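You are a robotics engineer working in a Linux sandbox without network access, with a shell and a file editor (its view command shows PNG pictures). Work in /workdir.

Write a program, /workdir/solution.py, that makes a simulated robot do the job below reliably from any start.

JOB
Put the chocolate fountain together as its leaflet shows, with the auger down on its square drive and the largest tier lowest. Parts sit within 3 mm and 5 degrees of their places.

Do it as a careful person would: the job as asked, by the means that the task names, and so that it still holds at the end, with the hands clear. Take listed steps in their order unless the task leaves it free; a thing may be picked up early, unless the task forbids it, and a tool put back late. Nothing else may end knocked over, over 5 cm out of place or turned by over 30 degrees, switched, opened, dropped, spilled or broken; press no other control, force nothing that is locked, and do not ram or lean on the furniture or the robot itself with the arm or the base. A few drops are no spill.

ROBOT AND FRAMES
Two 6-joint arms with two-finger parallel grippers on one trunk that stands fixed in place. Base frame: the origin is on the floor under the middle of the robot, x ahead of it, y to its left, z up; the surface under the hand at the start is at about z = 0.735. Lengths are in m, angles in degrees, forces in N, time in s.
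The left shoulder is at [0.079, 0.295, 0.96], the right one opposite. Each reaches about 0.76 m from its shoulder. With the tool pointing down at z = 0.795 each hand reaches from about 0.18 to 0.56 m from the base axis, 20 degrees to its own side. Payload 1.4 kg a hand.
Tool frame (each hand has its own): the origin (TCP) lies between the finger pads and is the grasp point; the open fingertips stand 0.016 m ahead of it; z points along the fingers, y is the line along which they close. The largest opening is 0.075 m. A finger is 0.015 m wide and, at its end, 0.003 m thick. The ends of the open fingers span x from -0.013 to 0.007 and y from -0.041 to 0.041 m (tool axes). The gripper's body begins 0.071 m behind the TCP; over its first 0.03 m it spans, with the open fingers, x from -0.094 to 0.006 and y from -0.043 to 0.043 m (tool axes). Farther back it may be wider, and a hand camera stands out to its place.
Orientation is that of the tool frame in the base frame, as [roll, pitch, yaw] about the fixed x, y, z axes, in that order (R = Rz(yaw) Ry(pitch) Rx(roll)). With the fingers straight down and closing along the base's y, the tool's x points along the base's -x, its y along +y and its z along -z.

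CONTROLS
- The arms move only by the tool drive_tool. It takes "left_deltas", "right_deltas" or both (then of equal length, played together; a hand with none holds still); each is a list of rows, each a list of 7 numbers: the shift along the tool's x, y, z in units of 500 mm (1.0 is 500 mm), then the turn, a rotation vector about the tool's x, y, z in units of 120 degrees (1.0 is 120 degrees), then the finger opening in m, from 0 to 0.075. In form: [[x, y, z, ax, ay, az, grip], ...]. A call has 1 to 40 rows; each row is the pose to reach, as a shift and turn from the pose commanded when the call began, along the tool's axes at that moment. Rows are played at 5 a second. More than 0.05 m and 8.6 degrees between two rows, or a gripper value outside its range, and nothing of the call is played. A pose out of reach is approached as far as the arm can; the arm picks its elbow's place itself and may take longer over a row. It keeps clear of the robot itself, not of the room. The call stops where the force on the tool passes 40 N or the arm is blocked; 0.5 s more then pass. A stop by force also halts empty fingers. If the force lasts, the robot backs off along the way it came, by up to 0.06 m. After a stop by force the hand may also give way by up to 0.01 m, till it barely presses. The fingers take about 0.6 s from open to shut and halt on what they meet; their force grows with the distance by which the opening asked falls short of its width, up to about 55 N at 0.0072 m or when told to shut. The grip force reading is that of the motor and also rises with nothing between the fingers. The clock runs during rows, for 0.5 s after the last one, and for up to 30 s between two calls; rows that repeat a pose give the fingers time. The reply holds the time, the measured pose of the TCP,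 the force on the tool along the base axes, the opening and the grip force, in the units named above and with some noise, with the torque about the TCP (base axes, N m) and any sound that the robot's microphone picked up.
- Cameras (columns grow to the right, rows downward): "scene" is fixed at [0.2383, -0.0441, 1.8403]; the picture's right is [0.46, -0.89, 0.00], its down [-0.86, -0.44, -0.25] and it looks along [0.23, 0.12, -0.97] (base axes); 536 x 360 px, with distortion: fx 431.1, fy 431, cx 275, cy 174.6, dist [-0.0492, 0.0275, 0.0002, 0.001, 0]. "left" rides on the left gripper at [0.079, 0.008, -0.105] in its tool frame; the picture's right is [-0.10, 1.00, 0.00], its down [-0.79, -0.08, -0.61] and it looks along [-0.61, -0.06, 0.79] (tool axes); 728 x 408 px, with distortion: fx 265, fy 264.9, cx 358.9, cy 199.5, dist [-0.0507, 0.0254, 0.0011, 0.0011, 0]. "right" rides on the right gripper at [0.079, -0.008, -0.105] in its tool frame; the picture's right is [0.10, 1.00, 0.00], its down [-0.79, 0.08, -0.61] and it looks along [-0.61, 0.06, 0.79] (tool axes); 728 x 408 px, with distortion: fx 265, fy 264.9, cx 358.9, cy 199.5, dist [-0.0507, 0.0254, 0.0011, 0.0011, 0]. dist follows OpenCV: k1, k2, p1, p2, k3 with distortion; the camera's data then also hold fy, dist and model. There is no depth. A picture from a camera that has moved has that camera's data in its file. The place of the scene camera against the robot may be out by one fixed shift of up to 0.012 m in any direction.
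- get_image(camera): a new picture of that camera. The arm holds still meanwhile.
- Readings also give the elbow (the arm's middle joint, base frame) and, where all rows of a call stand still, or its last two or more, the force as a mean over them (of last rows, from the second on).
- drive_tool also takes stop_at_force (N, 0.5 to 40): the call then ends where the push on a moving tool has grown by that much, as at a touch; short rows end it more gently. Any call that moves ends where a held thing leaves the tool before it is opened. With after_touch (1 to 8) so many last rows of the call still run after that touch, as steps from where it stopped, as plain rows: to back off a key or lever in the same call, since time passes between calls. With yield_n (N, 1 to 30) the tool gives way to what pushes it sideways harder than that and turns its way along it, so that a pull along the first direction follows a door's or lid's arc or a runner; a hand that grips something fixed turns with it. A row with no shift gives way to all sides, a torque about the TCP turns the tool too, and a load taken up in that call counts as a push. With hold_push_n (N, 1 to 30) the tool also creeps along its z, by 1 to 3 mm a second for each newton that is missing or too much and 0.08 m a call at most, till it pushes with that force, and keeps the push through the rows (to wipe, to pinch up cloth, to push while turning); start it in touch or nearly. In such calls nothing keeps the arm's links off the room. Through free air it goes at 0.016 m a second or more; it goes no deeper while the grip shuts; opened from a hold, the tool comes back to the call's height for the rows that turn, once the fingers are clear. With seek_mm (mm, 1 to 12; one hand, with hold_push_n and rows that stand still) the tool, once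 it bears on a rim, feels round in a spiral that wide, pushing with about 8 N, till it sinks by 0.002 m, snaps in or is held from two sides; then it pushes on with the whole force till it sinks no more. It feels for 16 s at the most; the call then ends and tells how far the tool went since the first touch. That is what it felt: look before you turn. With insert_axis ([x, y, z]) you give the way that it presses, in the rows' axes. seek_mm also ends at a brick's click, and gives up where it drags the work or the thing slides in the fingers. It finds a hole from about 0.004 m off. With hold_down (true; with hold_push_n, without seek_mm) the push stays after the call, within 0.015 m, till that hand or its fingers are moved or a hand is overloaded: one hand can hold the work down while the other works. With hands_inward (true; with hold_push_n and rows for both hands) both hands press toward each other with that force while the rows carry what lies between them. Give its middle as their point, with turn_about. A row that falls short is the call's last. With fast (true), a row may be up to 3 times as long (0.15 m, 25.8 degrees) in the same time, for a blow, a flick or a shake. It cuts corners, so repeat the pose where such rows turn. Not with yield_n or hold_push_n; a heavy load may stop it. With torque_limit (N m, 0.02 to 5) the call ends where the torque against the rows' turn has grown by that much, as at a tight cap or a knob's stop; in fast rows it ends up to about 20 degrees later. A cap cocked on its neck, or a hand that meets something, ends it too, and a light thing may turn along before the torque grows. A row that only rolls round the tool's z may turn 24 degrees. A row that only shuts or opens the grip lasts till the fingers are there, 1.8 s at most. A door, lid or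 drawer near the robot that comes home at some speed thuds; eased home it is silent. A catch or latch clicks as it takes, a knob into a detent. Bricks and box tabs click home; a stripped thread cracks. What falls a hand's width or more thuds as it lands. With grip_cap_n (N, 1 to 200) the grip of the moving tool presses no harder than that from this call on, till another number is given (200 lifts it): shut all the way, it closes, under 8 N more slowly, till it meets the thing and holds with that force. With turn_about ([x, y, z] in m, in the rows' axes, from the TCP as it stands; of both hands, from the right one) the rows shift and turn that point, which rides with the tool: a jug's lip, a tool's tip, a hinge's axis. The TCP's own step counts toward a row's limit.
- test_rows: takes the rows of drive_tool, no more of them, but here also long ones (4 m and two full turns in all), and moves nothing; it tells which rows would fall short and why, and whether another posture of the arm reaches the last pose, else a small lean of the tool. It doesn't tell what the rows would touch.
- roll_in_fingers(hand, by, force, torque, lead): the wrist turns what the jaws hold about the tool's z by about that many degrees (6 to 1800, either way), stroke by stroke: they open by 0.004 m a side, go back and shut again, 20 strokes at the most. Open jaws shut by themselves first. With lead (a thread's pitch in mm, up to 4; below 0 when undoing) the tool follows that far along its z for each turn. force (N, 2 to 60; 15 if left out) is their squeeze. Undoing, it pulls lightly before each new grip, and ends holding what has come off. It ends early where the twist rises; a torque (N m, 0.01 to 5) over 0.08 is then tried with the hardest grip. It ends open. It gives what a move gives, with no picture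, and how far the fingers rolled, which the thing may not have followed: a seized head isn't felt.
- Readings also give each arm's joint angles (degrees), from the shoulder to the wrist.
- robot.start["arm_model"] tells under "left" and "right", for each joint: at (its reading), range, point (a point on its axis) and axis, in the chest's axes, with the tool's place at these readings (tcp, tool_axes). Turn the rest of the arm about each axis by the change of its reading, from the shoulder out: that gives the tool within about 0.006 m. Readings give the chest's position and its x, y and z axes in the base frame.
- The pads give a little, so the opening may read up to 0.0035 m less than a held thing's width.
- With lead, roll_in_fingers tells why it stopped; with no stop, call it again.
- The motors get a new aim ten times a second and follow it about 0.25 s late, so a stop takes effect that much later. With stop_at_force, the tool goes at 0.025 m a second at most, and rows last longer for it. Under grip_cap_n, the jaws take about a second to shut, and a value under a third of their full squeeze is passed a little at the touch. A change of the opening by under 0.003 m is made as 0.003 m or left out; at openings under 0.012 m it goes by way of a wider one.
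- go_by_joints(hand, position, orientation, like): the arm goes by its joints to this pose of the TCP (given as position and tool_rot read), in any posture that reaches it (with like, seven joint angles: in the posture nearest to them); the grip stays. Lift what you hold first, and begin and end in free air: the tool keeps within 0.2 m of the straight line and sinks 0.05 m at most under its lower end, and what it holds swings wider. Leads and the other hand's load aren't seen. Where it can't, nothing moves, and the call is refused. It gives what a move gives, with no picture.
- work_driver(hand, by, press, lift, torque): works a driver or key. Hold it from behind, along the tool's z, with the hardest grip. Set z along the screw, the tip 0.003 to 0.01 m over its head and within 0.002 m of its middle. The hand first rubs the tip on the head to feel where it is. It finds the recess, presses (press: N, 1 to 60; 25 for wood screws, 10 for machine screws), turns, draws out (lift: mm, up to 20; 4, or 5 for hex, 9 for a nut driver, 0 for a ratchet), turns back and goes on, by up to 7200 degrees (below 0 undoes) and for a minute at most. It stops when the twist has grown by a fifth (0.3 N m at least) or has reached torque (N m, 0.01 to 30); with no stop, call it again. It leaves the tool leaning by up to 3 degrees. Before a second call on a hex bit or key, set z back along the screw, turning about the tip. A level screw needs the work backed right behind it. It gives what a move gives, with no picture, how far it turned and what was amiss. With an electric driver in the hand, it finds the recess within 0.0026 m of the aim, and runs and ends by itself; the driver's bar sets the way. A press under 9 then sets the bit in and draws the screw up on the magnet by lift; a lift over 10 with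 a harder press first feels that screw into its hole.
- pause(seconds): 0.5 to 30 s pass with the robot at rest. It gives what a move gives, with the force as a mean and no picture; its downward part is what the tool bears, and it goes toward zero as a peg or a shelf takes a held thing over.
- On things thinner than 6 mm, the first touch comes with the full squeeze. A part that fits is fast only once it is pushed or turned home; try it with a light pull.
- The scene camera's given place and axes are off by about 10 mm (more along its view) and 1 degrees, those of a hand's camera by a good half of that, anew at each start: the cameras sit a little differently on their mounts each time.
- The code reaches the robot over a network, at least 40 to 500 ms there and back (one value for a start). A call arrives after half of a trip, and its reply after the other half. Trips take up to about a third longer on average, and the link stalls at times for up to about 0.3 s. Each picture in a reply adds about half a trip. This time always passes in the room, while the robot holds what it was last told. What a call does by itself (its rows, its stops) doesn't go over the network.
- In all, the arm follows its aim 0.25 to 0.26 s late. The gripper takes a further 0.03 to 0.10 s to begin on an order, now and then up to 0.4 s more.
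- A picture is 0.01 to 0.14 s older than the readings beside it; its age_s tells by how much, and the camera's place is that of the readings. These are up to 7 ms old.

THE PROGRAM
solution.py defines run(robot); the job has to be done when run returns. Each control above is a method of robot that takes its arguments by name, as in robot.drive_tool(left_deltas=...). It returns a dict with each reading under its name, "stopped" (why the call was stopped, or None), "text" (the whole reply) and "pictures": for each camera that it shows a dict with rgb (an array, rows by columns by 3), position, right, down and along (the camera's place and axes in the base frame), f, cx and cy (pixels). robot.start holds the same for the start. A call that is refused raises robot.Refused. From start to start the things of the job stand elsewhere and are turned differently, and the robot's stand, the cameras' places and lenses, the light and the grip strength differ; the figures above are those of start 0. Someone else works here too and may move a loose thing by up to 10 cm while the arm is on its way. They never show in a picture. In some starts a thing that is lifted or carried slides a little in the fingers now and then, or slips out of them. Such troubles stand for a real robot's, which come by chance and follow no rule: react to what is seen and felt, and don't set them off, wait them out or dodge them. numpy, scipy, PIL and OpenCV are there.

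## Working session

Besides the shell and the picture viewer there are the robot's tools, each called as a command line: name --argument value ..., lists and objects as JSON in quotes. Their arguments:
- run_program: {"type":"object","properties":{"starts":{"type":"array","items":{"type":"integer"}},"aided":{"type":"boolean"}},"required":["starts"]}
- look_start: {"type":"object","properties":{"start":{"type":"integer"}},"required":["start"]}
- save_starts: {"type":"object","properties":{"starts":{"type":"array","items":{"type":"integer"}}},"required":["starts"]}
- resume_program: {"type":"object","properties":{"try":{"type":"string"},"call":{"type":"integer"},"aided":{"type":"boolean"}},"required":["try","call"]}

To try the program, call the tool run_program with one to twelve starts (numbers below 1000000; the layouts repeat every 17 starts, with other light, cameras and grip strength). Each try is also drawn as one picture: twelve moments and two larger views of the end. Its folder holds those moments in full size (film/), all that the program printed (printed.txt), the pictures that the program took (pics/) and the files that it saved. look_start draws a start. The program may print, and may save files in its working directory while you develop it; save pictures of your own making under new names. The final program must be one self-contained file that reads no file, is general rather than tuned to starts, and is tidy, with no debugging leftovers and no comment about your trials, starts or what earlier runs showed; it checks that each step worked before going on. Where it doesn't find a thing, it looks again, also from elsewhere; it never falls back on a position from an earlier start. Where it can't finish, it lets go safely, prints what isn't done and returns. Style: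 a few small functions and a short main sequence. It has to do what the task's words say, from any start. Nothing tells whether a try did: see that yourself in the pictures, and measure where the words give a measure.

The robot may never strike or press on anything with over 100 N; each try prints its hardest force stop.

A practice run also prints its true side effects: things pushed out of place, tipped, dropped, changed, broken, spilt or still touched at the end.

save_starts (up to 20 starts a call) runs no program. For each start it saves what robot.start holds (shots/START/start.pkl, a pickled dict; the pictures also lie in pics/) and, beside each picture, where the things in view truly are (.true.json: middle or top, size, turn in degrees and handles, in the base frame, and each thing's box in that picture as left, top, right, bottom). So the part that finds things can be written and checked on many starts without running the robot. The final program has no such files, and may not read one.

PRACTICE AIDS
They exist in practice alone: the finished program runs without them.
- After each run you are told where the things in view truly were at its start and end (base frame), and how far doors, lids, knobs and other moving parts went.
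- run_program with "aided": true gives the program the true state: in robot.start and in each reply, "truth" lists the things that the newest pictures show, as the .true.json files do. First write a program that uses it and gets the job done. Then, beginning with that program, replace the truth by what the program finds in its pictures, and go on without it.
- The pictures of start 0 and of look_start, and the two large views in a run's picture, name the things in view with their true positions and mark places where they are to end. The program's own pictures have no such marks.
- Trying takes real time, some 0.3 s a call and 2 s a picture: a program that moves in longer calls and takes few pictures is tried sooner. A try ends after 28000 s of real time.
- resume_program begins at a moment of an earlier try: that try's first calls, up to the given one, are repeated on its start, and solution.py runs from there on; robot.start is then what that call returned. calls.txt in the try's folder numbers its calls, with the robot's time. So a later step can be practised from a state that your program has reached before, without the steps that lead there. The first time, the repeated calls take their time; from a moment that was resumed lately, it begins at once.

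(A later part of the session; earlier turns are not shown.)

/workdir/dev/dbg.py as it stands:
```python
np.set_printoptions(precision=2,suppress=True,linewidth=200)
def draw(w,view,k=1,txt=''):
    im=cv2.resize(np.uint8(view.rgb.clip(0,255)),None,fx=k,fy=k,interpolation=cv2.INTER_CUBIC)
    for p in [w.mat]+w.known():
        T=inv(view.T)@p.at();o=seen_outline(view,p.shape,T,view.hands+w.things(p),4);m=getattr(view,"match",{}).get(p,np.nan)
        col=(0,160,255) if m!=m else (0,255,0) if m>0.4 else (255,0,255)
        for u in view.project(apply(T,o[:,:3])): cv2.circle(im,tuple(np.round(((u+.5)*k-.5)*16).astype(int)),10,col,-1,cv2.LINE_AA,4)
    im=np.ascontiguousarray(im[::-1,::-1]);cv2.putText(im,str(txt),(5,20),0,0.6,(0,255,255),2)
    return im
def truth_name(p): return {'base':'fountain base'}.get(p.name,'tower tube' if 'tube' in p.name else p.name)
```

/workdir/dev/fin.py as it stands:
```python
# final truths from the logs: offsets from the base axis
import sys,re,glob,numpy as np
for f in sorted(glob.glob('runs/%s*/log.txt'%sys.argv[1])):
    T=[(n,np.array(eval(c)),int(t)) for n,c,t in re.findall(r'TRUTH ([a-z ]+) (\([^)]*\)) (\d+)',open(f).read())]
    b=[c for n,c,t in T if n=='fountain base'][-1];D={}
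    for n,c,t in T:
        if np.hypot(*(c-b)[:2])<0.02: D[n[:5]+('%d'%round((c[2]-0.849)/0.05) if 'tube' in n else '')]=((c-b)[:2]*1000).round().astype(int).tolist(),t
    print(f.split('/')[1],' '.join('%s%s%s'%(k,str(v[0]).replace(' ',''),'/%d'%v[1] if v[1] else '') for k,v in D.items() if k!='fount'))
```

run_program --starts '[102,111,112,113,114,115,116,117,118,119,120,121]' --aided true

```text
start 102: the program ran to its end; ended at 1235 s after 610 calls; force stops 0; side effects: none; picture: runs/020_start102/film.png
truly, at the start (base frame, m): fountain base middle [0.53, 0.081, 0.787], turned -91.0 degrees; tower tube middle [0.489, 0.283, 0.777], turned -163.0 degrees; basin middle [0.571, 0.432, 0.763], turned 11.0 degrees; tower tube middle [0.564, 0.289, 0.777], turned 94.0 degrees; auger middle [0.562, 0.205, 0.833], turned -91.0 degrees; medium tier middle [0.363, 0.029, 0.763], turned 93.0 degrees; large tier middle [0.563, -0.281, 0.763], turned 157.0 degrees; tower tube middle [0.416, 0.204, 0.777], turned -156.0 degrees; crown middle [0.399, -0.199, 0.759], turned -15.0 degrees; small tier middle [0.374, -0.295, 0.763], turned 19.0 degrees; fountain board middle [0.47, 0.082, 0.753], turned -91.0 degrees
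truly, at the end (base frame, m): fountain base middle [0.53, 0.081, 0.787], turned -91.0 degrees; basin middle [0.53, 0.08, 0.813], turned 31.0 degrees; tower tube middle [0.53, 0.081, 0.899], turned 68.0 degrees; auger middle [0.53, 0.081, 0.895], turned -91.0 degrees; medium tier middle [0.53, 0.081, 0.903], turned 128.0 degrees; large tier middle [0.531, 0.08, 0.853], turned 171.0 degrees; tower tube middle [0.53, 0.081, 0.949], turned -162.0 degrees; crown middle [0.53, 0.081, 0.981], turned 37.0 degrees; small tier middle [0.53, 0.081, 0.953], turned 10.0 degrees
auger: it doesn't go down
auger: it doesn't go down
The fountain is complete.

start 111: the program ran to its end; ended at 1318 s after 547 calls; force stops 0; side effects: none; picture: runs/020_start111/film.png
truly, at the start (base frame, m): fountain base middle [0.381, -0.086, 0.787], turned -90.0 degrees; tower tube middle [0.232, 0.277, 0.777], turned -124.0 degrees; basin middle [0.425, 0.276, 0.763], turned -116.0 degrees; tower tube middle [0.197, 0.092, 0.777], turned -146.0 degrees; auger middle [0.412, 0.039, 0.833], turned -90.0 degrees; medium tier middle [0.27, -0.255, 0.763], turned -90.0 degrees; large tier middle [0.4, -0.361, 0.763], turned -90.0 degrees; tower tube middle [0.234, 0.02, 0.777], turned 146.0 degrees; crown middle [0.44, -0.208, 0.759], turned -84.0 degrees; small tier middle [0.272, -0.4, 0.763], turned -99.0 degrees; fountain board middle [0.321, -0.085, 0.753], turned -90.0 degrees; fountain leaflet middle [0.636, -0.107, 0.868], turned -84.0 degrees
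truly, at the end (base frame, m): fountain base middle [0.381, -0.086, 0.787], turned -90.0 degrees; tower tube middle [0.381, -0.085, 0.899], turned 179.0 degrees; basin middle [0.381, -0.086, 0.813], turned -176.0 degrees; tower tube middle [0.381, -0.086, 0.849], turned 99.0 degrees; medium tier middle [0.381, -0.085, 0.903], turned -121.0 degrees; large tier middle [0.381, -0.086, 0.853], turned -112.0 degrees; tower tube middle [0.382, -0.085, 0.949], turned 7.0 degrees; crown middle [0.382, -0.085, 0.981], turned -115.0 degrees; small tier middle [0.381, -0.085, 0.953], turned 37.0 degrees
lower tube: it slipped out of the fingers
upper tube: no grip was found
The fountain is complete.

start 112: the program ran to its end; ended at 1393 s after 527 calls; force stops 0; side effects: none; picture: runs/020_start112/film.png
truly, at the start (base frame, m): fountain base middle [0.483, -0.025, 0.787], turned -89.0 degrees; tower tube middle [0.272, 0.401, 0.756], turned -172.0 degrees; basin middle [0.435, 0.295, 0.763], turned 74.0 degrees; tower tube middle [0.338, 0.081, 0.777], turned -89.0 degrees; auger middle [0.512, 0.1, 0.833], turned -89.0 degrees; medium tier middle [0.375, -0.196, 0.763], turned -89.0 degrees; large tier middle [0.502, -0.362, 0.763], turned 128.0 degrees; tower tube middle [0.438, 0.101, 0.777], turned -149.0 degrees; crown middle [0.296, -0.002, 0.759], turned -74.0 degrees; small tier middle [0.536, -0.17, 0.763], turned 141.0 degrees; fountain board middle [0.423, -0.026, 0.753], turned -89.0 degrees
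truly, at the end (base frame, m): fountain base middle [0.483, -0.025, 0.787], turned -89.0 degrees; tower tube middle [0.272, 0.401, 0.756], turned -172.0 degrees; basin middle [0.484, -0.025, 0.813], turned 15.0 degrees; tower tube middle [0.341, 0.082, 0.777], turned -87.0 degrees; auger middle [0.483, -0.025, 0.895], turned -92.0 degrees; medium tier middle [0.375, -0.196, 0.763], turned -89.0 degrees; large tier middle [0.502, -0.362, 0.763], turned 128.0 degrees; tower tube middle [0.438, 0.101, 0.777], turned -149.0 degrees; crown middle [0.296, -0.002, 0.759], turned -74.0 degrees; small tier middle [0.536, -0.17, 0.763], turned 141.0 degrees
basin: it slipped out of the fingers
basin: it slipped out of the fingers
basin: it slipped out of the fingers
basin: it slipped out of the fingers
auger: it slipped out of the fingers
lower tube: the fingers missed it
lower tube: the fingers missed it
lower tube: the fingers missed it
lower tube: the fingers missed it
lower tube: the fingers missed it
lower tube: the fingers missed it
lower tube: the fingers missed it
lower tube: the fingers missed it
Not done: lower tube, large tier, middle tube, medium tier, upper tube, small tier, crown

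start 113: the program ran to its end; ended at 809 s after 381 calls; force stops 0; side effects: none; picture: runs/020_start113/film.png
truly, at the start (base frame, m): fountain base middle [0.435, 0.025, 0.787], turned -90.0 degrees; tower tube middle [0.365, 0.244, 0.777], turned -118.0 degrees; basin middle [0.415, 0.415, 0.761], turned -5.0 degrees; tower tube middle [0.281, 0.098, 0.777], turned 112.0 degrees; auger middle [0.465, 0.15, 0.833], turned -90.0 degrees; medium tier middle [0.476, -0.279, 0.763], turned 103.0 degrees; large tier middle [0.328, -0.333, 0.763], turned 169.0 degrees; tower tube middle [0.289, 0.279, 0.777], turned 84.0 degrees; crown middle [0.411, -0.119, 0.759], turned 14.0 degrees; small tier middle [0.265, -0.033, 0.763], turned -164.0 degrees; fountain board middle [0.375, 0.025, 0.753], turned -90.0 degrees; fountain leaflet middle [0.673, 0.019, 0.868], turned -92.0 degrees
truly, at the end (base frame, m): fountain base middle [0.435, 0.025, 0.787], turned -90.0 degrees; tower tube middle [0.436, 0.025, 0.899], turned -128.0 degrees; basin middle [0.435, 0.026, 0.813], turned -85.0 degrees; tower tube middle [0.435, 0.026, 0.949], turned 177.0 degrees; medium tier middle [0.436, 0.026, 0.903], turned 146.0 degrees; large tier middle [0.435, 0.025, 0.853], turned 158.0 degrees; crown middle [0.436, 0.026, 0.981], turned 29.0 degrees; small tier middle [0.435, 0.026, 0.953], turned -119.0 degrees
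The fountain is complete.

start 114: the program ran to its end; ended at 930 s after 405 calls; force stops 0; side effects: none; picture: runs/020_start114/film.png
truly, at the start (base frame, m): fountain base middle [0.432, 0.044, 0.787], turned -89.0 degrees; tower tube middle [0.269, 0.38, 0.777], turned -56.0 degrees; basin middle [0.434, 0.382, 0.763], turned -108.0 degrees; tower tube middle [0.259, 0.128, 0.777], turned -154.0 degrees; auger middle [0.46, 0.169, 0.833], turned -89.0 degrees; medium tier middle [0.31, -0.136, 0.763], turned -145.0 degrees; large tier middle [0.462, -0.313, 0.763], turned 111.0 degrees; tower tube middle [0.422, -0.087, 0.777], turned -133.0 degrees; crown middle [0.3, 0.005, 0.759], turned -53.0 degrees; small tier middle [0.289, -0.289, 0.763], turned 17.0 degrees; fountain board middle [0.372, 0.043, 0.753], turned -89.0 degrees; fountain leaflet middle [0.684, 0.049, 0.868], turned -87.0 degrees
truly, at the end (base frame, m): fountain base middle [0.432, 0.044, 0.787], turned -89.0 degrees; tower tube middle [0.431, 0.044, 0.899], turned 175.0 degrees; basin middle [0.432, 0.044, 0.813], turned -168.0 degrees; tower tube middle [0.432, 0.044, 0.949], turned -99.0 degrees; auger middle [0.432, 0.044, 0.895], turned -89.0 degrees; medium tier middle [0.431, 0.044, 0.903], turned -105.0 degrees; large tier middle [0.432, 0.043, 0.853], turned 123.0 degrees; crown middle [0.432, 0.044, 0.981], turned -68.0 degrees; small tier middle [0.431, 0.043, 0.953], turned 132.0 degrees
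basin: it is no longer where it was
The fountain is complete.

start 115: the program ran to its end; ended at 945 s after 382 calls; force stops 0; side effects: none; picture: runs/020_start115/film.png
truly, at the start (base frame, m): fountain base middle [0.431, -0.008, 0.787], turned -90.0 degrees; tower tube middle [0.241, 0.019, 0.777], turned -55.0 degrees; basin middle [0.441, 0.349, 0.763], turned 9.0 degrees; tower tube middle [0.411, 0.139, 0.777], turned 75.0 degrees; auger middle [0.462, 0.116, 0.833], turned -90.0 degrees; medium tier middle [0.283, -0.217, 0.763], turned 64.0 degrees; large tier middle [0.461, -0.363, 0.763], turned -81.0 degrees; tower tube middle [0.271, 0.109, 0.777], turned 151.0 degrees; crown middle [0.293, -0.065, 0.759], turned 161.0 degrees; small tier middle [0.253, -0.397, 0.761], turned -8.0 degrees; fountain board middle [0.371, -0.008, 0.753], turned -90.0 degrees; fountain leaflet middle [0.663, 0.001, 0.868], turned -87.0 degrees
truly, at the end (base frame, m): fountain base middle [0.431, -0.008, 0.787], turned -90.0 degrees; tower tube middle [0.431, -0.008, 0.899], turned -107.0 degrees; basin middle [0.431, -0.008, 0.813], turned -51.0 degrees; tower tube middle [0.432, -0.008, 0.949], turned 56.0 degrees; auger middle [0.431, -0.008, 0.895], turned -91.0 degrees; medium tier middle [0.432, -0.008, 0.903], turned 23.0 degrees; large tier middle [0.431, -0.009, 0.853], turned -74.0 degrees; crown middle [0.431, -0.008, 0.981], turned 104.0 degrees; small tier middle [0.431, -0.008, 0.953], turned 155.0 degrees
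The fountain is complete.

start 116: the program ran to its end; ended at 1368 s after 570 calls; force stops 0; side effects: none; picture: runs/020_start116/film.png
truly, at the start (base frame, m): fountain base middle [0.384, 0.014, 0.787], turned -90.0 degrees; tower tube middle [0.251, 0.391, 0.777], turned 165.0 degrees; basin middle [0.443, 0.342, 0.763], turned -177.0 degrees; tower tube middle [0.263, 0.012, 0.777], turned -116.0 degrees; auger middle [0.414, 0.139, 0.833], turned -90.0 degrees; medium tier middle [0.234, -0.161, 0.763], turned -27.0 degrees; large tier middle [0.476, -0.281, 0.763], turned -94.0 degrees; tower tube middle [0.202, 0.132, 0.777], turned 65.0 degrees; crown middle [0.418, -0.126, 0.759], turned -90.0 degrees; small tier middle [0.26, -0.356, 0.763], turned 124.0 degrees; fountain board middle [0.324, 0.015, 0.753], turned -90.0 degrees; fountain leaflet middle [0.644, 0.065, 0.868], turned -90.0 degrees
truly, at the end (base frame, m): fountain base middle [0.384, 0.014, 0.787], turned -90.0 degrees; tower tube middle [0.383, 0.015, 0.899], turned 10.0 degrees; basin middle [0.384, 0.015, 0.813], turned 110.0 degrees; medium tier middle [0.383, 0.014, 0.903], turned -84.0 degrees; large tier middle [0.383, 0.014, 0.853], turned -94.0 degrees; tower tube middle [0.384, 0.015, 0.949], turned -52.0 degrees; crown middle [0.384, 0.016, 0.981], turned -75.0 degrees; small tier middle [0.385, 0.015, 0.953], turned -110.0 degrees
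upper tube: it or the base isn't to be seen
upper tube: it or the base isn't to be seen
upper tube: it or the base isn't to be seen
upper tube: it slipped out of the fingers
upper tube: it or the base isn't to be seen
upper tube: it or the base isn't to be seen
The fountain is complete.

start 117: the program ran to its end; ended at 753 s after 383 calls; force stops 0; side effects: none; picture: runs/020_start117/film.png
truly, at the start (base frame, m): fountain base middle [0.485, -0.025, 0.787], turned -90.0 degrees; tower tube middle [0.46, 0.093, 0.777], turned -46.0 degrees; basin middle [0.552, 0.301, 0.763], turned -93.0 degrees; tower tube middle [0.288, 0.035, 0.777], turned 69.0 degrees; auger middle [0.515, 0.1, 0.833], turned -90.0 degrees; medium tier middle [0.333, -0.248, 0.763], turned 127.0 degrees; large tier middle [0.563, -0.34, 0.763], turned 91.0 degrees; tower tube middle [0.296, 0.182, 0.777], turned -126.0 degrees; crown middle [0.49, -0.177, 0.759], turned -79.0 degrees; small tier middle [0.352, -0.081, 0.763], turned -92.0 degrees; fountain board middle [0.425, -0.025, 0.753], turned -90.0 degrees; fountain leaflet middle [0.717, -0.04, 0.868], turned -88.0 degrees
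truly, at the end (base frame, m): fountain base middle [0.485, -0.025, 0.787], turned -90.0 degrees; tower tube middle [0.485, -0.024, 0.899], turned -39.0 degrees; basin middle [0.486, -0.025, 0.813], turned -153.0 degrees; tower tube middle [0.486, -0.024, 0.949], turned 15.0 degrees; auger middle [0.485, -0.025, 0.895], turned -90.0 degrees; medium tier middle [0.485, -0.024, 0.903], turned 91.0 degrees; large tier middle [0.485, -0.025, 0.853], turned 85.0 degrees; crown middle [0.486, -0.024, 0.981], turned -65.0 degrees; small tier middle [0.486, -0.024, 0.953], turned -115.0 degrees
The fountain is complete.

start 118: the program ran to its end; ended at 971 s after 451 calls; force stops 0; side effects: none; picture: runs/020_start118/film.png
truly, at the start (base frame, m): fountain base middle [0.491, -0.133, 0.787], turned -178.0 degrees; tower tube middle [0.205, 0.318, 0.756], turned 176.0 degrees; basin middle [0.527, 0.224, 0.763], turned -38.0 degrees; tower tube middle [0.355, -0.191, 0.777], turned 18.0 degrees; auger middle [0.515, 0.0, 0.833], turned -90.0 degrees; medium tier middle [0.347, -0.324, 0.763], turned -155.0 degrees; large tier middle [0.517, -0.382, 0.763], turned 102.0 degrees; tower tube middle [0.468, 0.023, 0.777], turned 174.0 degrees; crown middle [0.52, -0.265, 0.759], turned -90.0 degrees; small tier middle [0.365, -0.52, 0.76], turned 120.0 degrees; fountain board middle [0.425, -0.125, 0.753], turned -90.0 degrees; fountain leaflet middle [0.726, -0.146, 0.868], turned -87.0 degrees
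truly, at the end (base frame, m): fountain base middle [0.491, -0.133, 0.787], turned -178.0 degrees; tower tube middle [0.492, -0.132, 0.949], turned -87.0 degrees; basin middle [0.49, -0.133, 0.813], turned -87.0 degrees; auger middle [0.491, -0.133, 0.895], turned -88.0 degrees; medium tier middle [0.492, -0.133, 0.903], turned -56.0 degrees; large tier middle [0.49, -0.133, 0.853], turned 131.0 degrees; crown middle [0.491, -0.133, 0.981], turned -129.0 degrees; small tier middle [0.492, -0.131, 0.953], turned -177.0 degrees
large tier: it slipped out of the fingers
The fountain is complete.

start 119: the program ran to its end; ended at 760 s after 388 calls; force stops 0; side effects: none; picture: runs/020_start119/film.png
truly, at the start (base frame, m): fountain base middle [0.53, 0.081, 0.787], turned -91.0 degrees; tower tube middle [0.489, 0.283, 0.777], turned -163.0 degrees; basin middle [0.571, 0.432, 0.763], turned 11.0 degrees; tower tube middle [0.564, 0.289, 0.777], turned 94.0 degrees; auger middle [0.562, 0.205, 0.833], turned -91.0 degrees; medium tier middle [0.363, 0.029, 0.763], turned 93.0 degrees; large tier middle [0.563, -0.281, 0.763], turned 157.0 degrees; tower tube middle [0.416, 0.204, 0.777], turned -156.0 degrees; crown middle [0.399, -0.199, 0.759], turned -15.0 degrees; small tier middle [0.374, -0.295, 0.763], turned 19.0 degrees; fountain board middle [0.47, 0.082, 0.753], turned -91.0 degrees
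truly, at the end (base frame, m): fountain base middle [0.53, 0.081, 0.787], turned -91.0 degrees; tower tube middle [0.53, 0.081, 0.949], turned 171.0 degrees; basin middle [0.53, 0.081, 0.813], turned -79.0 degrees; auger middle [0.53, 0.081, 0.895], turned -91.0 degrees; medium tier middle [0.529, 0.081, 0.903], turned 130.0 degrees; large tier middle [0.529, 0.081, 0.853], turned 169.0 degrees; tower tube middle [0.529, 0.081, 0.899], turned -162.0 degrees; crown middle [0.53, 0.081, 0.981], turned 35.0 degrees; small tier middle [0.53, 0.082, 0.953], turned 9.0 degrees
The fountain is complete.

start 120: the program ran to its end; ended at 812 s after 401 calls; force stops 0; side effects: none; picture: runs/020_start120/film.png
truly, at the start (base frame, m): fountain base middle [0.433, 0.007, 0.787], turned -89.0 degrees; tower tube middle [0.257, 0.284, 0.777], turned 150.0 degrees; basin middle [0.433, 0.378, 0.763], turned -82.0 degrees; tower tube middle [0.296, 0.148, 0.777], turned 5.0 degrees; auger middle [0.462, 0.132, 0.833], turned -89.0 degrees; medium tier middle [0.307, -0.147, 0.763], turned -21.0 degrees; large tier middle [0.535, -0.308, 0.763], turned 70.0 degrees; tower tube middle [0.45, 0.239, 0.777], turned 173.0 degrees; crown middle [0.437, -0.134, 0.759], turned 166.0 degrees; small tier middle [0.391, -0.29, 0.763], turned -104.0 degrees; fountain board middle [0.373, 0.006, 0.753], turned -89.0 degrees; fountain leaflet middle [0.699, 0.061, 0.868], turned -102.0 degrees
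truly, at the end (base frame, m): fountain base middle [0.433, 0.007, 0.787], turned -89.0 degrees; tower tube middle [0.433, 0.008, 0.899], turned -178.0 degrees; basin middle [0.433, 0.006, 0.813], turned -163.0 degrees; medium tier middle [0.433, 0.008, 0.903], turned -68.0 degrees; large tier middle [0.433, 0.007, 0.853], turned 75.0 degrees; tower tube middle [0.433, 0.008, 0.949], turned 138.0 degrees; crown middle [0.433, 0.009, 0.981], turned 170.0 degrees; small tier middle [0.433, 0.008, 0.953], turned -59.0 degrees
The fountain is complete.

start 121: the program ran to its end; ended at 1207 s after 557 calls; force stops 0; side effects: none; picture: runs/020_start121/film.png
truly, at the start (base frame, m): fountain base middle [0.386, 0.03, 0.787], turned -90.0 degrees; tower tube middle [0.222, 0.17, 0.777], turned 77.0 degrees; basin middle [0.387, 0.305, 0.763], turned -90.0 degrees; tower tube middle [0.193, 0.051, 0.777], turned -19.0 degrees; auger middle [0.416, 0.155, 0.833], turned -90.0 degrees; medium tier middle [0.289, -0.156, 0.763], turned -91.0 degrees; large tier middle [0.399, -0.308, 0.763], turned -18.0 degrees; tower tube middle [0.34, 0.146, 0.777], turned 142.0 degrees; crown middle [0.39, -0.163, 0.759], turned -15.0 degrees; small tier middle [0.259, -0.27, 0.763], turned -90.0 degrees; fountain board middle [0.326, 0.03, 0.753], turned -90.0 degrees; fountain leaflet middle [0.622, 0.017, 0.868], turned -85.0 degrees
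truly, at the end (base frame, m): fountain base middle [0.386, 0.03, 0.787], turned -90.0 degrees; basin middle [0.386, 0.03, 0.813], turned -131.0 degrees; tower tube middle [0.386, 0.032, 0.949], turned -155.0 degrees; medium tier middle [0.386, 0.031, 0.903], turned -139.0 degrees; large tier middle [0.386, 0.031, 0.853], turned 0.0 degrees; crown middle [0.386, 0.032, 0.981], turned 7.0 degrees; small tier middle [0.386, 0.031, 0.953], turned -118.0 degrees
middle tube: it slipped out of the fingers
medium tier: it is no longer where it was
medium tier: it slipped out of the fingers
The fountain is complete.
```

```bash
cd /workdir && cat dev/lg.sh; grep -n "PRINT\|= survey\|= plan" runs/020_start112/log.txt | cut -c1-420 | head -70
```

```text
# lg.sh run from to : log without drive lines unless D=1
f=runs/$1/log.txt; sed -n "/$2/,/${3:-ZZZZ}/p" $f | if [ -z "$D" ]; then grep -v '^  drive' ; else cat; fi | sed 's/  */ /g; s/\[ /[/g' | cut -c1-${W:-170} | head -${N:-100}
24: = survey [('base', [0.47, -0.029, 0.778], 0), ('basin', [0.422, 0.292, 0.763], 0), ('auger', [0.499, 0.096, 0.833], 0), ('lower tube', [0.325, 0.078, 0.777], 0), ('large tier', [0.488, -0.366, 0.763], 0), ('middle tube', [0.425, 0.098, 0.777], 0), ('medium tier', [0.362, -0.2, 0.763], 0), ('upper tube', [0.259, 0.398, 0.756], 89), ('small tier', [0.522, -0.174, 0.763], 0), ('crown', [0.283, -0.005, 0.759], 0)]
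27: = plan ('left', 'tilts', [35, 35], 'q', [array([  3.,  21., 140., -14.,  91.,   2.]), array([ 37.,  43.,  87.,  19.,  76., -19.])], 'cost 2.8', '')
40: = plan ('left', 'tilts', [34, 35], 'q', [array([  3.,  10., 136.,   2.,  92.,   2.]), array([ 37.,  43.,  86.,  19.,  76., -19.])], 'cost 1.3', '')
44:PRINT basin: it slipped out of the fingers
57: = survey [('base', [0.47, -0.029, 0.778], 0), ('basin', [0.415, 0.308, 0.763], 0), ('auger', [0.499, 0.096, 0.833], 0), ('lower tube', [0.325, 0.078, 0.777], 0), ('large tier', [0.488, -0.366, 0.763], 0), ('middle tube', [0.425, 0.098, 0.777], 0), ('medium tier', [0.361, -0.2, 0.763], 0), ('upper tube', [0.259, 0.398, 0.756], 90), ('small tier', [0.522, -0.174, 0.763], 0), ('crown', [0.283, -0.005, 0.759], 0)]
60: = plan ('left', 'tilts', [35, 35], 'q', [array([ -1.,  20., 141., -15.,  90.,  -1.]), array([ 37.,  43.,  87.,  19.,  76., -19.])], 'cost 2.8', '')
73: = plan ('left', 'tilts', [34, 35], 'q', [array([ -1.,   9., 137.,   2.,  89.,  -1.]), array([ 37.,  43.,  86.,  20.,  76., -19.])], 'cost 1.4', '')
77:PRINT basin: it slipped out of the fingers
90: = survey [('base', [0.47, -0.029, 0.778], 0), ('basin', [0.411, 0.31, 0.763], 0), ('auger', [0.499, 0.096, 0.833], 0), ('lower tube', [0.325, 0.078, 0.777], 0), ('large tier', [0.488, -0.366, 0.763], 0), ('middle tube', [0.425, 0.098, 0.777], 0), ('medium tier', [0.361, -0.2, 0.763], 0), ('upper tube', [0.259, 0.398, 0.756], 90), ('small tier', [0.522, -0.174, 0.763], 0), ('crown', [0.283, -0.005, 0.759], 0)]
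93: = plan ('left', 'tilts', [35, 35], 'q', [array([ -1.,  20., 142., -15.,  89.,  -1.]), array([ 37.,  43.,  87.,  19.,  76., -19.])], 'cost 2.9', '')
105:PRINT basin: it slipped out of the fingers
118: = survey [('base', [0.47, -0.029, 0.778], 0), ('basin', [0.406, 0.309, 0.763], 0), ('auger', [0.499, 0.096, 0.833], 0), ('lower tube', [0.325, 0.078, 0.777], 0), ('large tier', [0.488, -0.366, 0.763], 0), ('middle tube', [0.425, 0.098, 0.777], 0), ('medium tier', [0.361, -0.2, 0.763], 0), ('upper tube', [0.259, 0.398, 0.756], 90), ('small tier', [0.522, -0.174, 0.763], 0), ('crown', [0.283, -0.005, 0.759], 0)]
121: = plan ('left', 'tilts', [35, 35], 'q', [array([ -1.,  19., 144., -16.,  90.,  -1.]), array([ 37.,  43.,  86.,  19.,  76., -19.])], 'cost 2.9', '')
133:PRINT basin: it slipped out of the fingers
146: = survey [('base', [0.47, -0.029, 0.778], 0), ('basin', [0.401, 0.31, 0.763], 0), ('auger', [0.499, 0.096, 0.833], 0), ('lower tube', [0.325, 0.078, 0.777], 0), ('large tier', [0.488, -0.366, 0.763], 0), ('middle tube', [0.425, 0.098, 0.777], 0), ('medium tier', [0.361, -0.2, 0.763], 0), ('upper tube', [0.259, 0.399, 0.756], 90), ('small tier', [0.522, -0.173, 0.763], 0), ('crown', [0.283, -0.005, 0.758], 0)]
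149: = plan ('left', 'tilts', [35, 35], 'q', [array([ -1.,  18., 145., -16.,  90.,  -1.]), array([ 37.,  43.,  87.,  19.,  76., -19.])], 'cost 2.9', '')
162: = plan ('left', 'tilts', [34, 35], 'q', [array([ -1.,   7., 140.,   2.,  90.,  -1.]), array([ 37.,  43.,  86.,  19.,  76., -19.])], 'cost 1.4', '')
203: = plan ('left', 'tilts', [35, 35], 'q', [array([ 23.,  27.,  90.,  31.,  80., -13.]), array([39., 36., 62., 49., 89.,  0.])], 'cost 1.5', '')
215:PRINT auger: it slipped out of the fingers
229: = survey [('base', [0.469, -0.029, 0.778], 0), ('auger', [0.498, 0.097, 0.833], 0), ('lower tube', [0.325, 0.078, 0.777], 0), ('large tier', [0.487, -0.366, 0.763], 0), ('middle tube', [0.425, 0.098, 0.777], 0), ('medium tier', [0.361, -0.2, 0.763], 0), ('upper tube', [0.259, 0.399, 0.756], 90), ('small tier', [0.522, -0.173, 0.763], 0), ('crown', [0.282, -0.005, 0.758], 0)]
232: = plan ('left', 'tilts', [35, 35], 'q', [array([ 23.,  27.,  90.,  31.,  80., -13.]), array([39., 36., 62., 49., 89.,  0.])], 'cost 1.5', '')
246: = plan ('left', 'tilts', [35, 35], 'q', [array([ 23.,  25.,  79.,  43.,  80., -13.]), array([39., 36., 62., 49., 89.,  1.])], 'cost 0.9', '')
279: = plan ('right', 'tilts', [60, 60], 'q', [array([ 46.,  33., 131., -39.,  60., -17.]), array([ 34.,  22., 126., -27.,  89.,   1.])], 'cost 2.2', '')
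294:PRINT lower tube: the fingers missed it
309: = survey [('base', [0.469, -0.029, 0.778], 0), ('lower tube', [0.325, 0.078, 0.777], 0), ('large tier', [0.487, -0.366, 0.763], 0), ('middle tube', [0.425, 0.098, 0.777], 0), ('medium tier', [0.361, -0.2, 0.763], 0), ('upper tube', [0.259, 0.399, 0.756], 90), ('small tier', [0.522, -0.173, 0.763], 0), ('crown', [0.282, -0.005, 0.758], 0)]
312: = plan ('right', 'tilts', [60, 60], 'q', [array([ 46.,  34., 130., -39.,  60., -17.]), array([ 34.,  23., 126., -27.,  89.,   1.])], 'cost 2.2', '')
326:PRINT lower tube: the fingers missed it
341: = survey [('base', [0.469, -0.029, 0.778], 0), ('lower tube', [0.325, 0.078, 0.777], 0), ('large tier', [0.487, -0.366, 0.763], 0), ('middle tube', [0.425, 0.098, 0.777], 0), ('medium tier', [0.361, -0.2, 0.763], 0), ('upper tube', [0.259, 0.399, 0.756], 90), ('small tier', [0.522, -0.173, 0.763], 0), ('crown', [0.282, -0.005, 0.759], 0)]
344: = plan ('right', 'tilts', [60, 60], 'q', [array([ 46.,  34., 130., -39.,  60., -17.]), array([ 34.,  23., 126., -27.,  89.,   1.])], 'cost 2.2', '')
358:PRINT lower tube: the fingers missed it
373: = survey [('base', [0.469, -0.029, 0.778], 0), ('lower tube', [0.326, 0.078, 0.777], 0), ('large tier', [0.487, -0.366, 0.763], 0), ('middle tube', [0.425, 0.098, 0.777], 0), ('medium tier', [0.361, -0.2, 0.763], 0), ('upper tube', [0.259, 0.399, 0.756], 90), ('small tier', [0.522, -0.173, 0.763], 0), ('crown', [0.282, -0.005, 0.759], 0)]
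376: = plan ('right', 'tilts', [60, 60], 'q', [array([ 46.,  34., 130., -39.,  60., -17.]), array([ 34.,  23., 125., -27.,  89.,   1.])], 'cost 2.2', '')
391:PRINT lower tube: the fingers missed it
406: = survey [('base', [0.469, -0.029, 0.778], 0), ('lower tube', [0.326, 0.078, 0.777], 0), ('large tier', [0.487, -0.366, 0.763], 0), ('middle tube', [0.425, 0.098, 0.777], 0), ('medium tier', [0.361, -0.2, 0.763], 0), ('upper tube', [0.259, 0.399, 0.756], 90), ('small tier', [0.522, -0.173, 0.763], 0), ('crown', [0.282, -0.005, 0.759], 0)]
409: = plan ('right', 'tilts', [60, 60], 'q', [array([ 46.,  34., 130., -39.,  60., -17.]), array([ 34.,  23., 125., -27.,  89.,   1.])], 'cost 2.2', '')
423:PRINT lower tube: the fingers missed it
438: = survey [('base', [0.469, -0.029, 0.778], 0), ('lower tube', [0.326, 0.078, 0.777], 0), ('large tier', [0.487, -0.366, 0.763], 0), ('middle tube', [0.424, 0.098, 0.777], 0), ('medium tier', [0.361, -0.2, 0.763], 0), ('upper tube', [0.259, 0.399, 0.756], 90), ('small tier', [0.522, -0.173, 0.763], 0), ('crown', [0.282, -0.005, 0.759], 0)]
441: = plan ('right', 'tilts', [60, 60], 'q', [array([ 46.,  34., 130., -39.,  60., -17.]), array([ 34.,  23., 126., -27.,  89.,   1.])], 'cost 2.2', '')
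455:PRINT lower tube: the fingers missed it
470: = survey [('base', [0.469, -0.029, 0.778], 0), ('lower tube', [0.327, 0.079, 0.777], 0), ('large tier', [0.487, -0.366, 0.763], 0), ('middle tube', [0.424, 0.098, 0.777], 0), ('medium tier', [0.361, -0.2, 0.763], 0), ('upper tube', [0.259, 0.399, 0.756], 90), ('small tier', [0.522, -0.173, 0.763], 0), ('crown', [0.282, -0.005, 0.759], 0)]
473: = plan ('right', 'tilts', [60, 60], 'q', [array([ 46.,  34., 130., -39.,  60., -17.]), array([ 34.,  23., 126., -27.,  89.,   1.])], 'cost 2.2', '')
487:PRINT lower tube: the fingers missed it
502: = survey [('base', [0.469, -0.029, 0.778], 0), ('lower tube', [0.327, 0.079, 0.777], 0), ('large tier', [0.487, -0.366, 0.763], 0), ('middle tube', [0.424, 0.098, 0.777], 0), ('medium tier', [0.361, -0.2, 0.763], 0), ('upper tube', [0.259, 0.399, 0.756], 90), ('small tier', [0.522, -0.173, 0.763], 0), ('crown', [0.282, -0.005, 0.759], 0)]
505: = plan ('right', 'tilts', [60, 60], 'q', [array([ 46.,  34., 130., -39.,  60., -17.]), array([ 34.,  23., 125., -27.,  89.,   1.])], 'cost 2.2', '')
519:PRINT lower tube: the fingers missed it
523:PRINT Not done: lower tube, large tier, middle tube, medium tier, upper tube, small tier, crown
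```

```bash
cd /workdir && export OMP_NUM_THREADS=1; python3 dev/fin.py 020 | cut -c1-260; cat dev/st.py
```

```text
020_start102 basin[0,0] auger[0,0] tower0[0,0] large[1,-1] tower1[0,0] mediu[0,0] tower2[0,0] small[0,0] crown[0,0]
020_start111 basin[0,0] auger[1,1]/1 tower0[0,0] large[0,0] tower1[0,1] mediu[0,1] tower2[3,3]/2 small[-1,0] crown[1,1]
020_start112 basin[1,0] auger[0,0]
020_start113 basin[0,0] auger[-1,1]/1 tower0[-1,1] large[-1,1] tower1[1,0] mediu[0,1] tower2[1,0] small[1,1] crown[1,1]
020_start114 basin[-1,0] auger[0,0] tower0[0,1] large[-1,0] tower1[0,0] mediu[-1,0] tower2[-1,0] small[-1,-1] crown[0,0]
020_start115 basin[1,-1] auger[0,-1] tower0[0,-1] large[0,-1] tower1[0,-1] mediu[1,0] tower2[1,0] small[0,-1] crown[0,0]
020_start116 basin[-1,1] auger[0,1] tower0[-1,1] large[-1,1] tower1[0,1] mediu[-1,0] tower2[-1,0] small[1,2] crown[0,2]
020_start117 basin[1,0] auger[0,0] tower0[1,1] large[0,0] tower1[0,0] mediu[1,2]/1 tower2[0,1] small[1,1] crown[1,1]
020_start118 basin[0,0] auger[0,0] tower0[-1,0] large[-2,-1] tower1[0,0] mediu[1,0] tower2[1,0] small[0,2]/1 crown[0,0]
020_start119 basin[1,0] auger[0,0] tower0[-1,0] large[-1,0] tower1[-2,1]/1 mediu[0,0]/1 tower2[-1,0] small[0,1] crown[0,0]
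020_start120 basin[0,-1] auger[0,0] tower0[0,0] large[0,1] tower1[0,0] mediu[0,1] tower2[0,1] small[1,1] crown[0,2]
020_start121 basin[0,-1] auger[0,-1] tower0[-1,1] large[0,0] tower1[0,1] mediu[0,0] tower2[-1,1] small[-1,1] crown[0,2]
# loads a recorded state: w,v=loadv(run,n)
import sys,pickle,os,glob
exec(''.join(open(f).read() for f in sorted(glob.glob(os.environ.get("SRC","src")+'/[1-9]*.py')))+open('dev/dbg.py').read()+open('dev/mock.py').read())
h=open('dev/hooks.py').read();exec(h[h.index('def frames_of'):h.index('def rel(')])
sys.path.insert(0,'dev');from show import sheet
class Fake:
    Refused=Mock.Refused
    def __init__(s,e): s.start=e['read'];s.e=e
    def get_image(s,camera): return {'pictures':{camera:s.e['pic']}}
def raw(run,n): return pickle.load(open('runs/%s/v%03d.pkl'%(run,n),'rb'))
def loadv(run,n):
    e=raw(run,n);w=World(Fake(e));restore(w,e['state']);v=w.snap(w.arms[e['side']=='right']);v.n=n;v.truth=e['truth'];w.due=next((p for p in w.parts if not p.placed),None)
    return w,v
def settrunk(w,run):
    tb=[t for n in range(10) for t in raw(run,n)['truth'] if t['name']=='fountain board'][0]
    w.trunk=w.mat.at()@inv(pose((*tb['centre'][:2],BOARD),UP*(tb['yaw']+90)*DEG))
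```

```bash
cd /workdir && sed -n '1,44p;275,326p' runs/020_start112/log.txt | sed 's/  */ /g; s/\[ /[/g' | cut -c1-200
```

```text
SURVEY c0 rt0
 TRUTH fountain base (0.483, -0.025, 0.787) 0 -89.0
 TRUTH tower tube (0.272, 0.401, 0.756) 90 0
 TRUTH basin (0.435, 0.295, 0.763) 0 0
 TRUTH tower tube (0.338, 0.081, 0.777) 0 0
 TRUTH auger (0.512, 0.1, 0.833) 0 -89.0
 TRUTH medium tier (0.375, -0.196, 0.763) 0 0
 TRUTH large tier (0.502, -0.362, 0.763) 0 0
 TRUTH tower tube (0.438, 0.101, 0.777) 0 0
 TRUTH crown (0.296, -0.002, 0.759) 0 0
 TRUTH small tier (0.536, -0.17, 0.763) 0 0
 drive r t3/4 [301 -439 1061] e [0.7 0.5 0.9] L [0. 0. 0.] F [1 -1 0] g75.1/0 
 drive l t6/7 [340 388 1000] e [0.2 -2.2 0.4] L [0. 0. 0.] F [1 0 0] g75.1/0 
 drive l t10/13 [377 121 1000] e [-3.3 1.3 -0.1] L [0. 0. 0.] F [-1 0 0] g75.1/0 
 drive l t14/18 [429 268 1001] e [-0.9 -1.8 1.3] L [0. 0. 0.] F [-1 0 0] g75.1/0 
 drive l t18/24 [341 279 1009] e [0.9 -1.2 -0.6] L [0. 0. 0.] F [1 0 1] g75.1/0 
 drive l t23/30 [225 220 1010] e [0.3 -0.2 0.5] L [0. 0. 0.] F [-1 1 -1] g75.1/0 
 drive l t26/37 [299 439 1059] e [-1.5 -0.7 -0.9] L [0. 0. 0.] F [-1 0 -1] g75.1/0 
 drive r t30/40 [341 -391 1002] e [1. -0.6 1.8] L [0. 0. 0.] F [0 0 -1] g75.1/0 
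 drive r t34/46 [378 -122 1002] e [-2. -1.8 1.7] L [0. 0. 0.] F [-1 0 0] g75.1/0 
 drive r t38/53 [429 -270 999] e [-0.8 -0.4 -1. ] L [0. 0. 0.] F [-2 0 -1] g75.1/0 
 drive r t42/58 [341 -280 1009] e [1.3 0.1 -0.8] L [0. 0. 0.] F [3 0 1] g75.1/0 
 drive r t46/65 [226 -221 1010] e [1. -1.2 0.5] L [0. 0. 0.] F [0 0 1] g75.1/0 
 = survey [('base', [0.47, -0.029, 0.778], 0), ('basin', [0.422, 0.292, 0.763], 0), ('auger', [0.499, 0.096, 0.833], 0), ('lower tube', [0.325, 0.078, 0.777], 0), ('large tier', [0.488, -0.366, 0.763]
PICK basin c22 rt239
PLAN basin c22 rt242
 = plan ('left', 'tilts', [35, 35], 'q', [array([3., 21., 140., -14., 91., 2.]), array([37., 43., 87., 19., 76., -19.])], 'cost 2.8', '')
 drive r t80/272 [300 -440 1058] e [0.5 -0.3 -2.1] L [0. 0. 0.] F [0 2 -1] g75.1/0 
 drive l t83/276 [419 292 832] e [2.5 0.5 3.2] L [0. 0. 0.] F [0 0 2] g62.9/0 
 look 10 l c25 base:97 basi:86 auge:56 midd:81 mat:66 d [-2.6 1.4 -1.1]
 drive l t87/282 [416 292 783] e [-0.3 0.6 2.3] L [0. 0. 0.] F [0 0 0] g62.9/0 
 look 11 l c27 basi:88 auge:58 midd:71 d [1.1 0.3 1. ]
 drive l t91/291 [417 291 770] e [0.6 0.2 1.3] L [0. 0. 0.] F [-1 0 0] g62.9/0 
 drive l t93/295 [417 291 770] e L [0. 0. 0.] F [0 1 1] g38.4/59 
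 look 12 l c30 basi:82 auge:55 midd:94 d [0.1 -0.2 0.2] basin@[-46.8 319.8 -49.8] t[0. -0.1] dh[-0. -0.3 0.1 0.1 0. ]
 drive l t97/308 [412 291 825] e [-5.7 0.1 -5.2] L [0. 0. 0.] F [-1 0 -2] g38.4/59 T[430 295 817]/1 
 look 13 l c32 base:86 basi:76 auge:69 midd:72 d [-0. 0.4 -0. ] basin@[-53.1 320.3 4.8] t[1.1 -0.3] dh[0. 0. 0. 0.1 -0.3]
CARRY left c32 rt311
PLAN basin c32 rt311
 = plan ('left', 'tilts', [34, 35], 'q', [array([3., 10., 136., 2., 92., 2.]), array([37., 43., 86., 19., 76., -19.])], 'cost 1.3', '')
 TRUTH basin (0.428, 0.311, 0.763) 0 0
 drive l t103/321 [436 270 978] e L [0. 0. 0.] F [0 0 1] g62.6/0 
 drive l t103/321 [436 270 978] e [-31. 294. 113.3] L [0. 0. 0.] F [0 0 1] g62.6/0 
PRINT basin: it slipped out of the fingers
 look 103 r c259 basi:81 auge:73 lowe:92 midd:93 mat:97 d [-0. -0. -0.1]
 = set_down auger@[0.2 0.1 -0.3] t[-0. 0.1] y0
PICK lower tube c259 rt1330
PLAN lower tube c259 rt1334
 = plan ('right', 'tilts', [60, 60], 'q', [array([46., 33., 131., -39., 60., -17.]), array([34., 22., 126., -27., 89., 1.])], 'cost 2.2', '')
 drive l t664/1343 [300 439 1059] e [0.2 -0.6 -1. ] L [0. 0. 0.] F [1 0 2] g32.6/0 
 drive r t667/1347 [320 67 850] e [-3.4 -1.9 -8.6] L [0. 0. 0.] F [0 0 1] g55.1/0 
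 look 104 r c262 basi:72 lowe:93 midd:97 uppe:68 mat:91 d [0.1 -0.7 -0. ]
 drive r t671/1353 [318 67 798] e [-4.8 -1.4 -12.4] L [0. 0. 0.] F [1 1 0] g55.1/0 
 drive r t674/1355 [316 66 796] e [-7.1 -2.5 -14.3] L [0. 0. 0.] F [0 0 0] g55.1/0 
 drive r t676/1358 [317 67 798] e [-6.4 -1.5 -12.7] L [2.8 1. 4.1] F [-1 -1 -2] g55.1/0 
 drive r t679/1360 [321 67 802] e [-2.2 -1.4 -8.4] L [5.4 1.6 7.7] F [0 1 -1] g55.1/0 
 look 105 r c267 base:72 basi:88 lowe:91 midd:84 uppe:62 crow:55 mat:84 d [-1.4 0.2 -0.3]
 drive r t683/1366 [323 67 792] e [-0.4 -1.3 -7. ] L [6.3 2.1 8. ] F [0 0 0] g55.1/0 
 drive r t685/1369 [322 67 791] e [-1. -1.7 -7.5] L [6.5 2.6 8. ] F [-1 0 -1] g55.1/0 
 drive r t688/1371 [323 69 793] e [0.1 0.6 -5.4] L [6.9 3.3 8. ] F [0 1 -1] g55.1/0 
 drive r t691/1374 [324 68 792] e [0.8 -0.8 -6.4] L [6.8 3.1 8. ] F [-1 1 1] g55.1/0 
 drive r t692/1379 [323 68 792] e L [6.5 3.4 8. ] F [0 0 0] g39.1/59 
 drive r t694/1382 [323 68 792] e L [6.5 3.4 8. ] F [0 0 0] g55.1/0 
PRINT lower tube: the fingers missed it
 drive r t697/1385 [323 67 862] e [0.4 0.3 -9.4] L [6.5 3.4 8. ] F [-1 -1 0] g55.1/0 
SURVEY c274 rt1385
 drive r t702/1391 [292 -436 1051] e [-7.7 4.3 -9.4] L [0. 0. 0.] F [0 1 -1] g55.1/0 
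 drive l t706/1395 [294 385 1009] e [0.3 -0.2 -1.1] L [0. 0. 0.] F [0 2 0] g74.5/0 
 drive l t710/1401 [380 112 1024] e [0.3 1.4 2.1] L [0. 0. 0.] F [0 2 -1] g74.5/0 
 drive l t713/1405 [411 223 978] e [-0.3 -1. -0.4] L [0. 0. 0.] F [1 0 1] g74.5/0 
 drive l t717/1411 [326 228 1003] e [-0.8 -0.1 -0.5] L [0. 0. 0.] F [0 -1 -1] g74.5/0 
 drive l t721/1416 [214 209 1009] e [0.4 -0.3 0.9] L [0. 0. 0.] F [1 0 1] g74.5/0 
 drive l t725/1421 [299 440 1058] e [-0.9 -0.3 -1.7] L [0. 0. 0.] F [-1 -1 0] g74.5/0 
 drive r t728/1425 [404 -407 970] e [-11.9 -0.4 -7.4] L [0. 0. 0.] F [-1 0 -1] g75.1/0 
 drive r t732/1430 [445 -159 967] e [-9.9 -3.6 -13.5] L [0. 0. 0.] F [-1 -1 -1] g75.1/0 
 drive r t736/1435 [394 -295 990] e [-9.8 -1.4 -10.9] L [0. 0. 0.] F [1 1 0] g75.1/0 
 drive r t740/1441 [302 -225 984] e [-6.7 0.9 -10.3] L [0. 0. 0.] F [1 0 0] g75.1/0 
 drive r t745/1448 [206 -206 1016] e [-5.1 2.1 -7.2] L [0. 0. 0.] F [0 0 0] g75.1/0 
 = survey [('base', [0.469, -0.029, 0.778], 0), ('lower tube', [0.325, 0.078, 0.777], 0), ('large tier', [0.487, -0.366, 0.763], 0), ('middle tube', [0.425, 0.098, 0.777], 0), ('medium tier', [0.361, 
PICK lower tube c296 rt1466
PLAN lower tube c296 rt1469
 = plan ('right', 'tilts', [60, 60], 'q', [array([46., 34., 130., -39., 60., -17.]), array([34., 23., 126., -27., 89., 1.])], 'cost 2.2', '')
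 drive r t768/1489 [320 67 848] e [-4. -1.7 -10.9] L [0. 0. 0.] F [-1 0 2] g55.1/0 
 look 116 r c298 basi:69 lowe:94 midd:96 uppe:60 mat:93 d [0.7 -0.5 0.3]
 drive r t772/1495 [316 66 798] e [-7.2 -2.9 -12.1] L [0. 0. 0.] F [-1 -1 0] g55.1/0 
 drive r t774/1498 [317 66 797] e [-6.3 -2.1 -13.7] L [0. 0. 0.] F [-1 1 0] g55.1/0 
 drive r t777/1500 [318 68 799] e [-5. -0.8 -11.9] L [2.5 0.8 3.9] F [1 0 -2] g55.1/0 
 drive r t780/1503 [321 67 802] e [-2.8 -1.6 -8.9] L [4.5 1.2 7.3] F [1 0 0] g55.1/0 
 look 117 r c303 base:67 basi:81 lowe:89 midd:87 uppe:69 crow:70 mat:91 d [-1.3 1. -0.4]
 drive r t783/1509 [322 67 793] e [-1.3 -1.1 -5.9] L [5.6 1.8 8. ] F [0 0 -1] g55.1/0 
 drive r t786/1512 [323 67 791] e [-0.7 -1.1 -7.5] L [6.1 2.3 8. ] F [0 0 0] g55.1/0 
 drive r t788/1514 [322 68 792] e [-1.1 -0.5 -6.9] L [6.4 2.7 8. ] F [-1 0 0] g55.1/0 
 drive r t791/1517 [324 68 793] e [0.3 0.2 -5.9] L [6.9 2.9 8. ] F [0 0 1] g55.1/0 
 drive r t793/1521 [323 68 792] e L [6.8 2.9 8. ] F [-1 0 0] g39.1/59 
 drive r t794/1525 [324 68 792] e L [6.8 2.9 8. ] F [0 0 1] g55.1/0 
PRINT lower tube: the fingers missed it
```

```bash
cd /workdir && sed -n '146,280p' runs/020_start112/log.txt | grep -n "drive r\|PRINT\|^[A-Z]\|look .* r c" | sed 's/  */ /g; s/\[ /[/g' | cut -c1-200
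```

```text
2:PICK basin c150 rt791
3:PLAN basin c150 rt794
5: drive r t405/809 [290 -437 1056] e [-9.6 3.3 -3.8] L [0. 0. 0.] F [0 0 -1] g75.1/0 
15:CARRY left c160 rt846
16:PLAN basin c160 rt846
19:SET_DOWN left c161 rt862
20: drive r t434/871 [338 -99 918] e [-2.7 0.5 -8.1] L [0. 0. 0.] F [0 0 0] g75.1/0 T[479 -27 855]/0 
22: look 69 r c164 base:94 basi:62 auge:83 lowe:97 midd:98 smal:95 mat:95 d [-0.2 -0.4 0.1] basin@[-4.2 -1.5 41.6] t[0.1 -0. ] dh[0.1 -0. -0.1 0. 0. ]
23:DESCEND left c164 rt878
34: look 71 r c175 base:94 basi:72 auge:89 lowe:91 midd:98 smal:95 mat:97 d [0.3 -0.4 0. ] basin@[-0.6 1.4 17.8] t[0.5 -0.7] dh[-0. 0. -0. 0. 0.]
35:DESCEND left c175 rt936
42: look 73 r c182 base:100 basi:67 auge:85 lowe:92 midd:98 smal:95 mat:97 d [0.1 -0.1 -0. ] basin@[0.8 -0.2 0.4] t[0.1 -0.3] dh[-0. 0. 0. 0. 0.]
48: look 76 r c187 base:99 basi:73 auge:87 lowe:95 midd:92 smal:94 mat:97 d [0. -0. -0.]
51:MEASURE_DRIVE c188 rt1001
52: drive r t493/1005 [291 -437 1055] e [-8.9 2.8 -5.3] L [0. 0. 0.] F [-1 2 -2] g75.1/0 
56:PICK auger c191 rt1012
57:PLAN auger c191 rt1015
70:PRINT auger: it slipped out of the fingers
72:SURVEY c202 rt1059
79: drive r t549/1092 [293 -321 985] e [-7.4 1.2 -5.5] L [0. 0. 0.] F [0 0 1] g75.1/0 
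80: drive r t552/1096 [306 -117 969] e [-7.4 -2.7 -11.2] L [0. 0. 0.] F [-1 0 -1] g75.1/0 
81: drive r t557/1102 [383 -249 1018] e [-7.3 1.3 -9. ] L [0. 0. 0.] F [1 1 1] g75.1/0 
82: drive r t561/1107 [323 -290 1009] e [-7.3 0.7 -7.7] L [0. 0. 0.] F [0 -1 1] g75.1/0 
83: drive r t565/1113 [211 -234 976] e [-6.7 1.5 -5.3] L [0. 0. 0.] F [2 0 0] g75.1/0 
85:PICK auger c223 rt1126
86:PLAN auger c223 rt1129
88: drive r t581/1144 [289 -436 1053] e [-11.2 3.7 -6.5] L [0. 0. 0.] F [0 1 -2] g75.1/0 
99:CARRY left c234 rt1178
100:PLAN auger c234 rt1178
103:SET_DOWN left c235 rt1184
104: drive r t609/1191 [358 -132 991] e [-5.6 -1.9 -11.1] L [0. 0. 0.] F [1 -1 1] g75.1/0 T[483 -24 922]/1/-86 
106: look 96 r c238 basi:82 auge:62 lowe:91 midd:92 mat:96 d [0.1 -0.6 -0.3] auger@[-1.3 2.1 27. ] t[0.6 -0.6] y0 dh[0.3 -0.3 -0.4 0. 0. ]
107:DESCEND left c238 rt1198
116: look 98 r c247 basi:80 auge:53 lowe:91 midd:93 mat:95 d [0. -0.1 -0.1] auger@[2.8 -4.3 17.5] t[-1. 1.2] y0 dh[0. 0. -0.1 0. 0. ]
117:DESCEND left c247 rt1258
124: look 100 r c254 basi:81 auge:75 lowe:90 midd:93 mat:96 d [0. -0. -0.1] auger@[0.2 0. -0.3] t[0. -0.1] y-6 dh[0.2 -0.2 -0.2 -0. -0. ]
130: look 103 r c259 basi:81 auge:73 lowe:92 midd:93 mat:97 d [-0. -0. -0.1]
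132:PICK lower tube c259 rt1330
133:PLAN lower tube c259 rt1334
```

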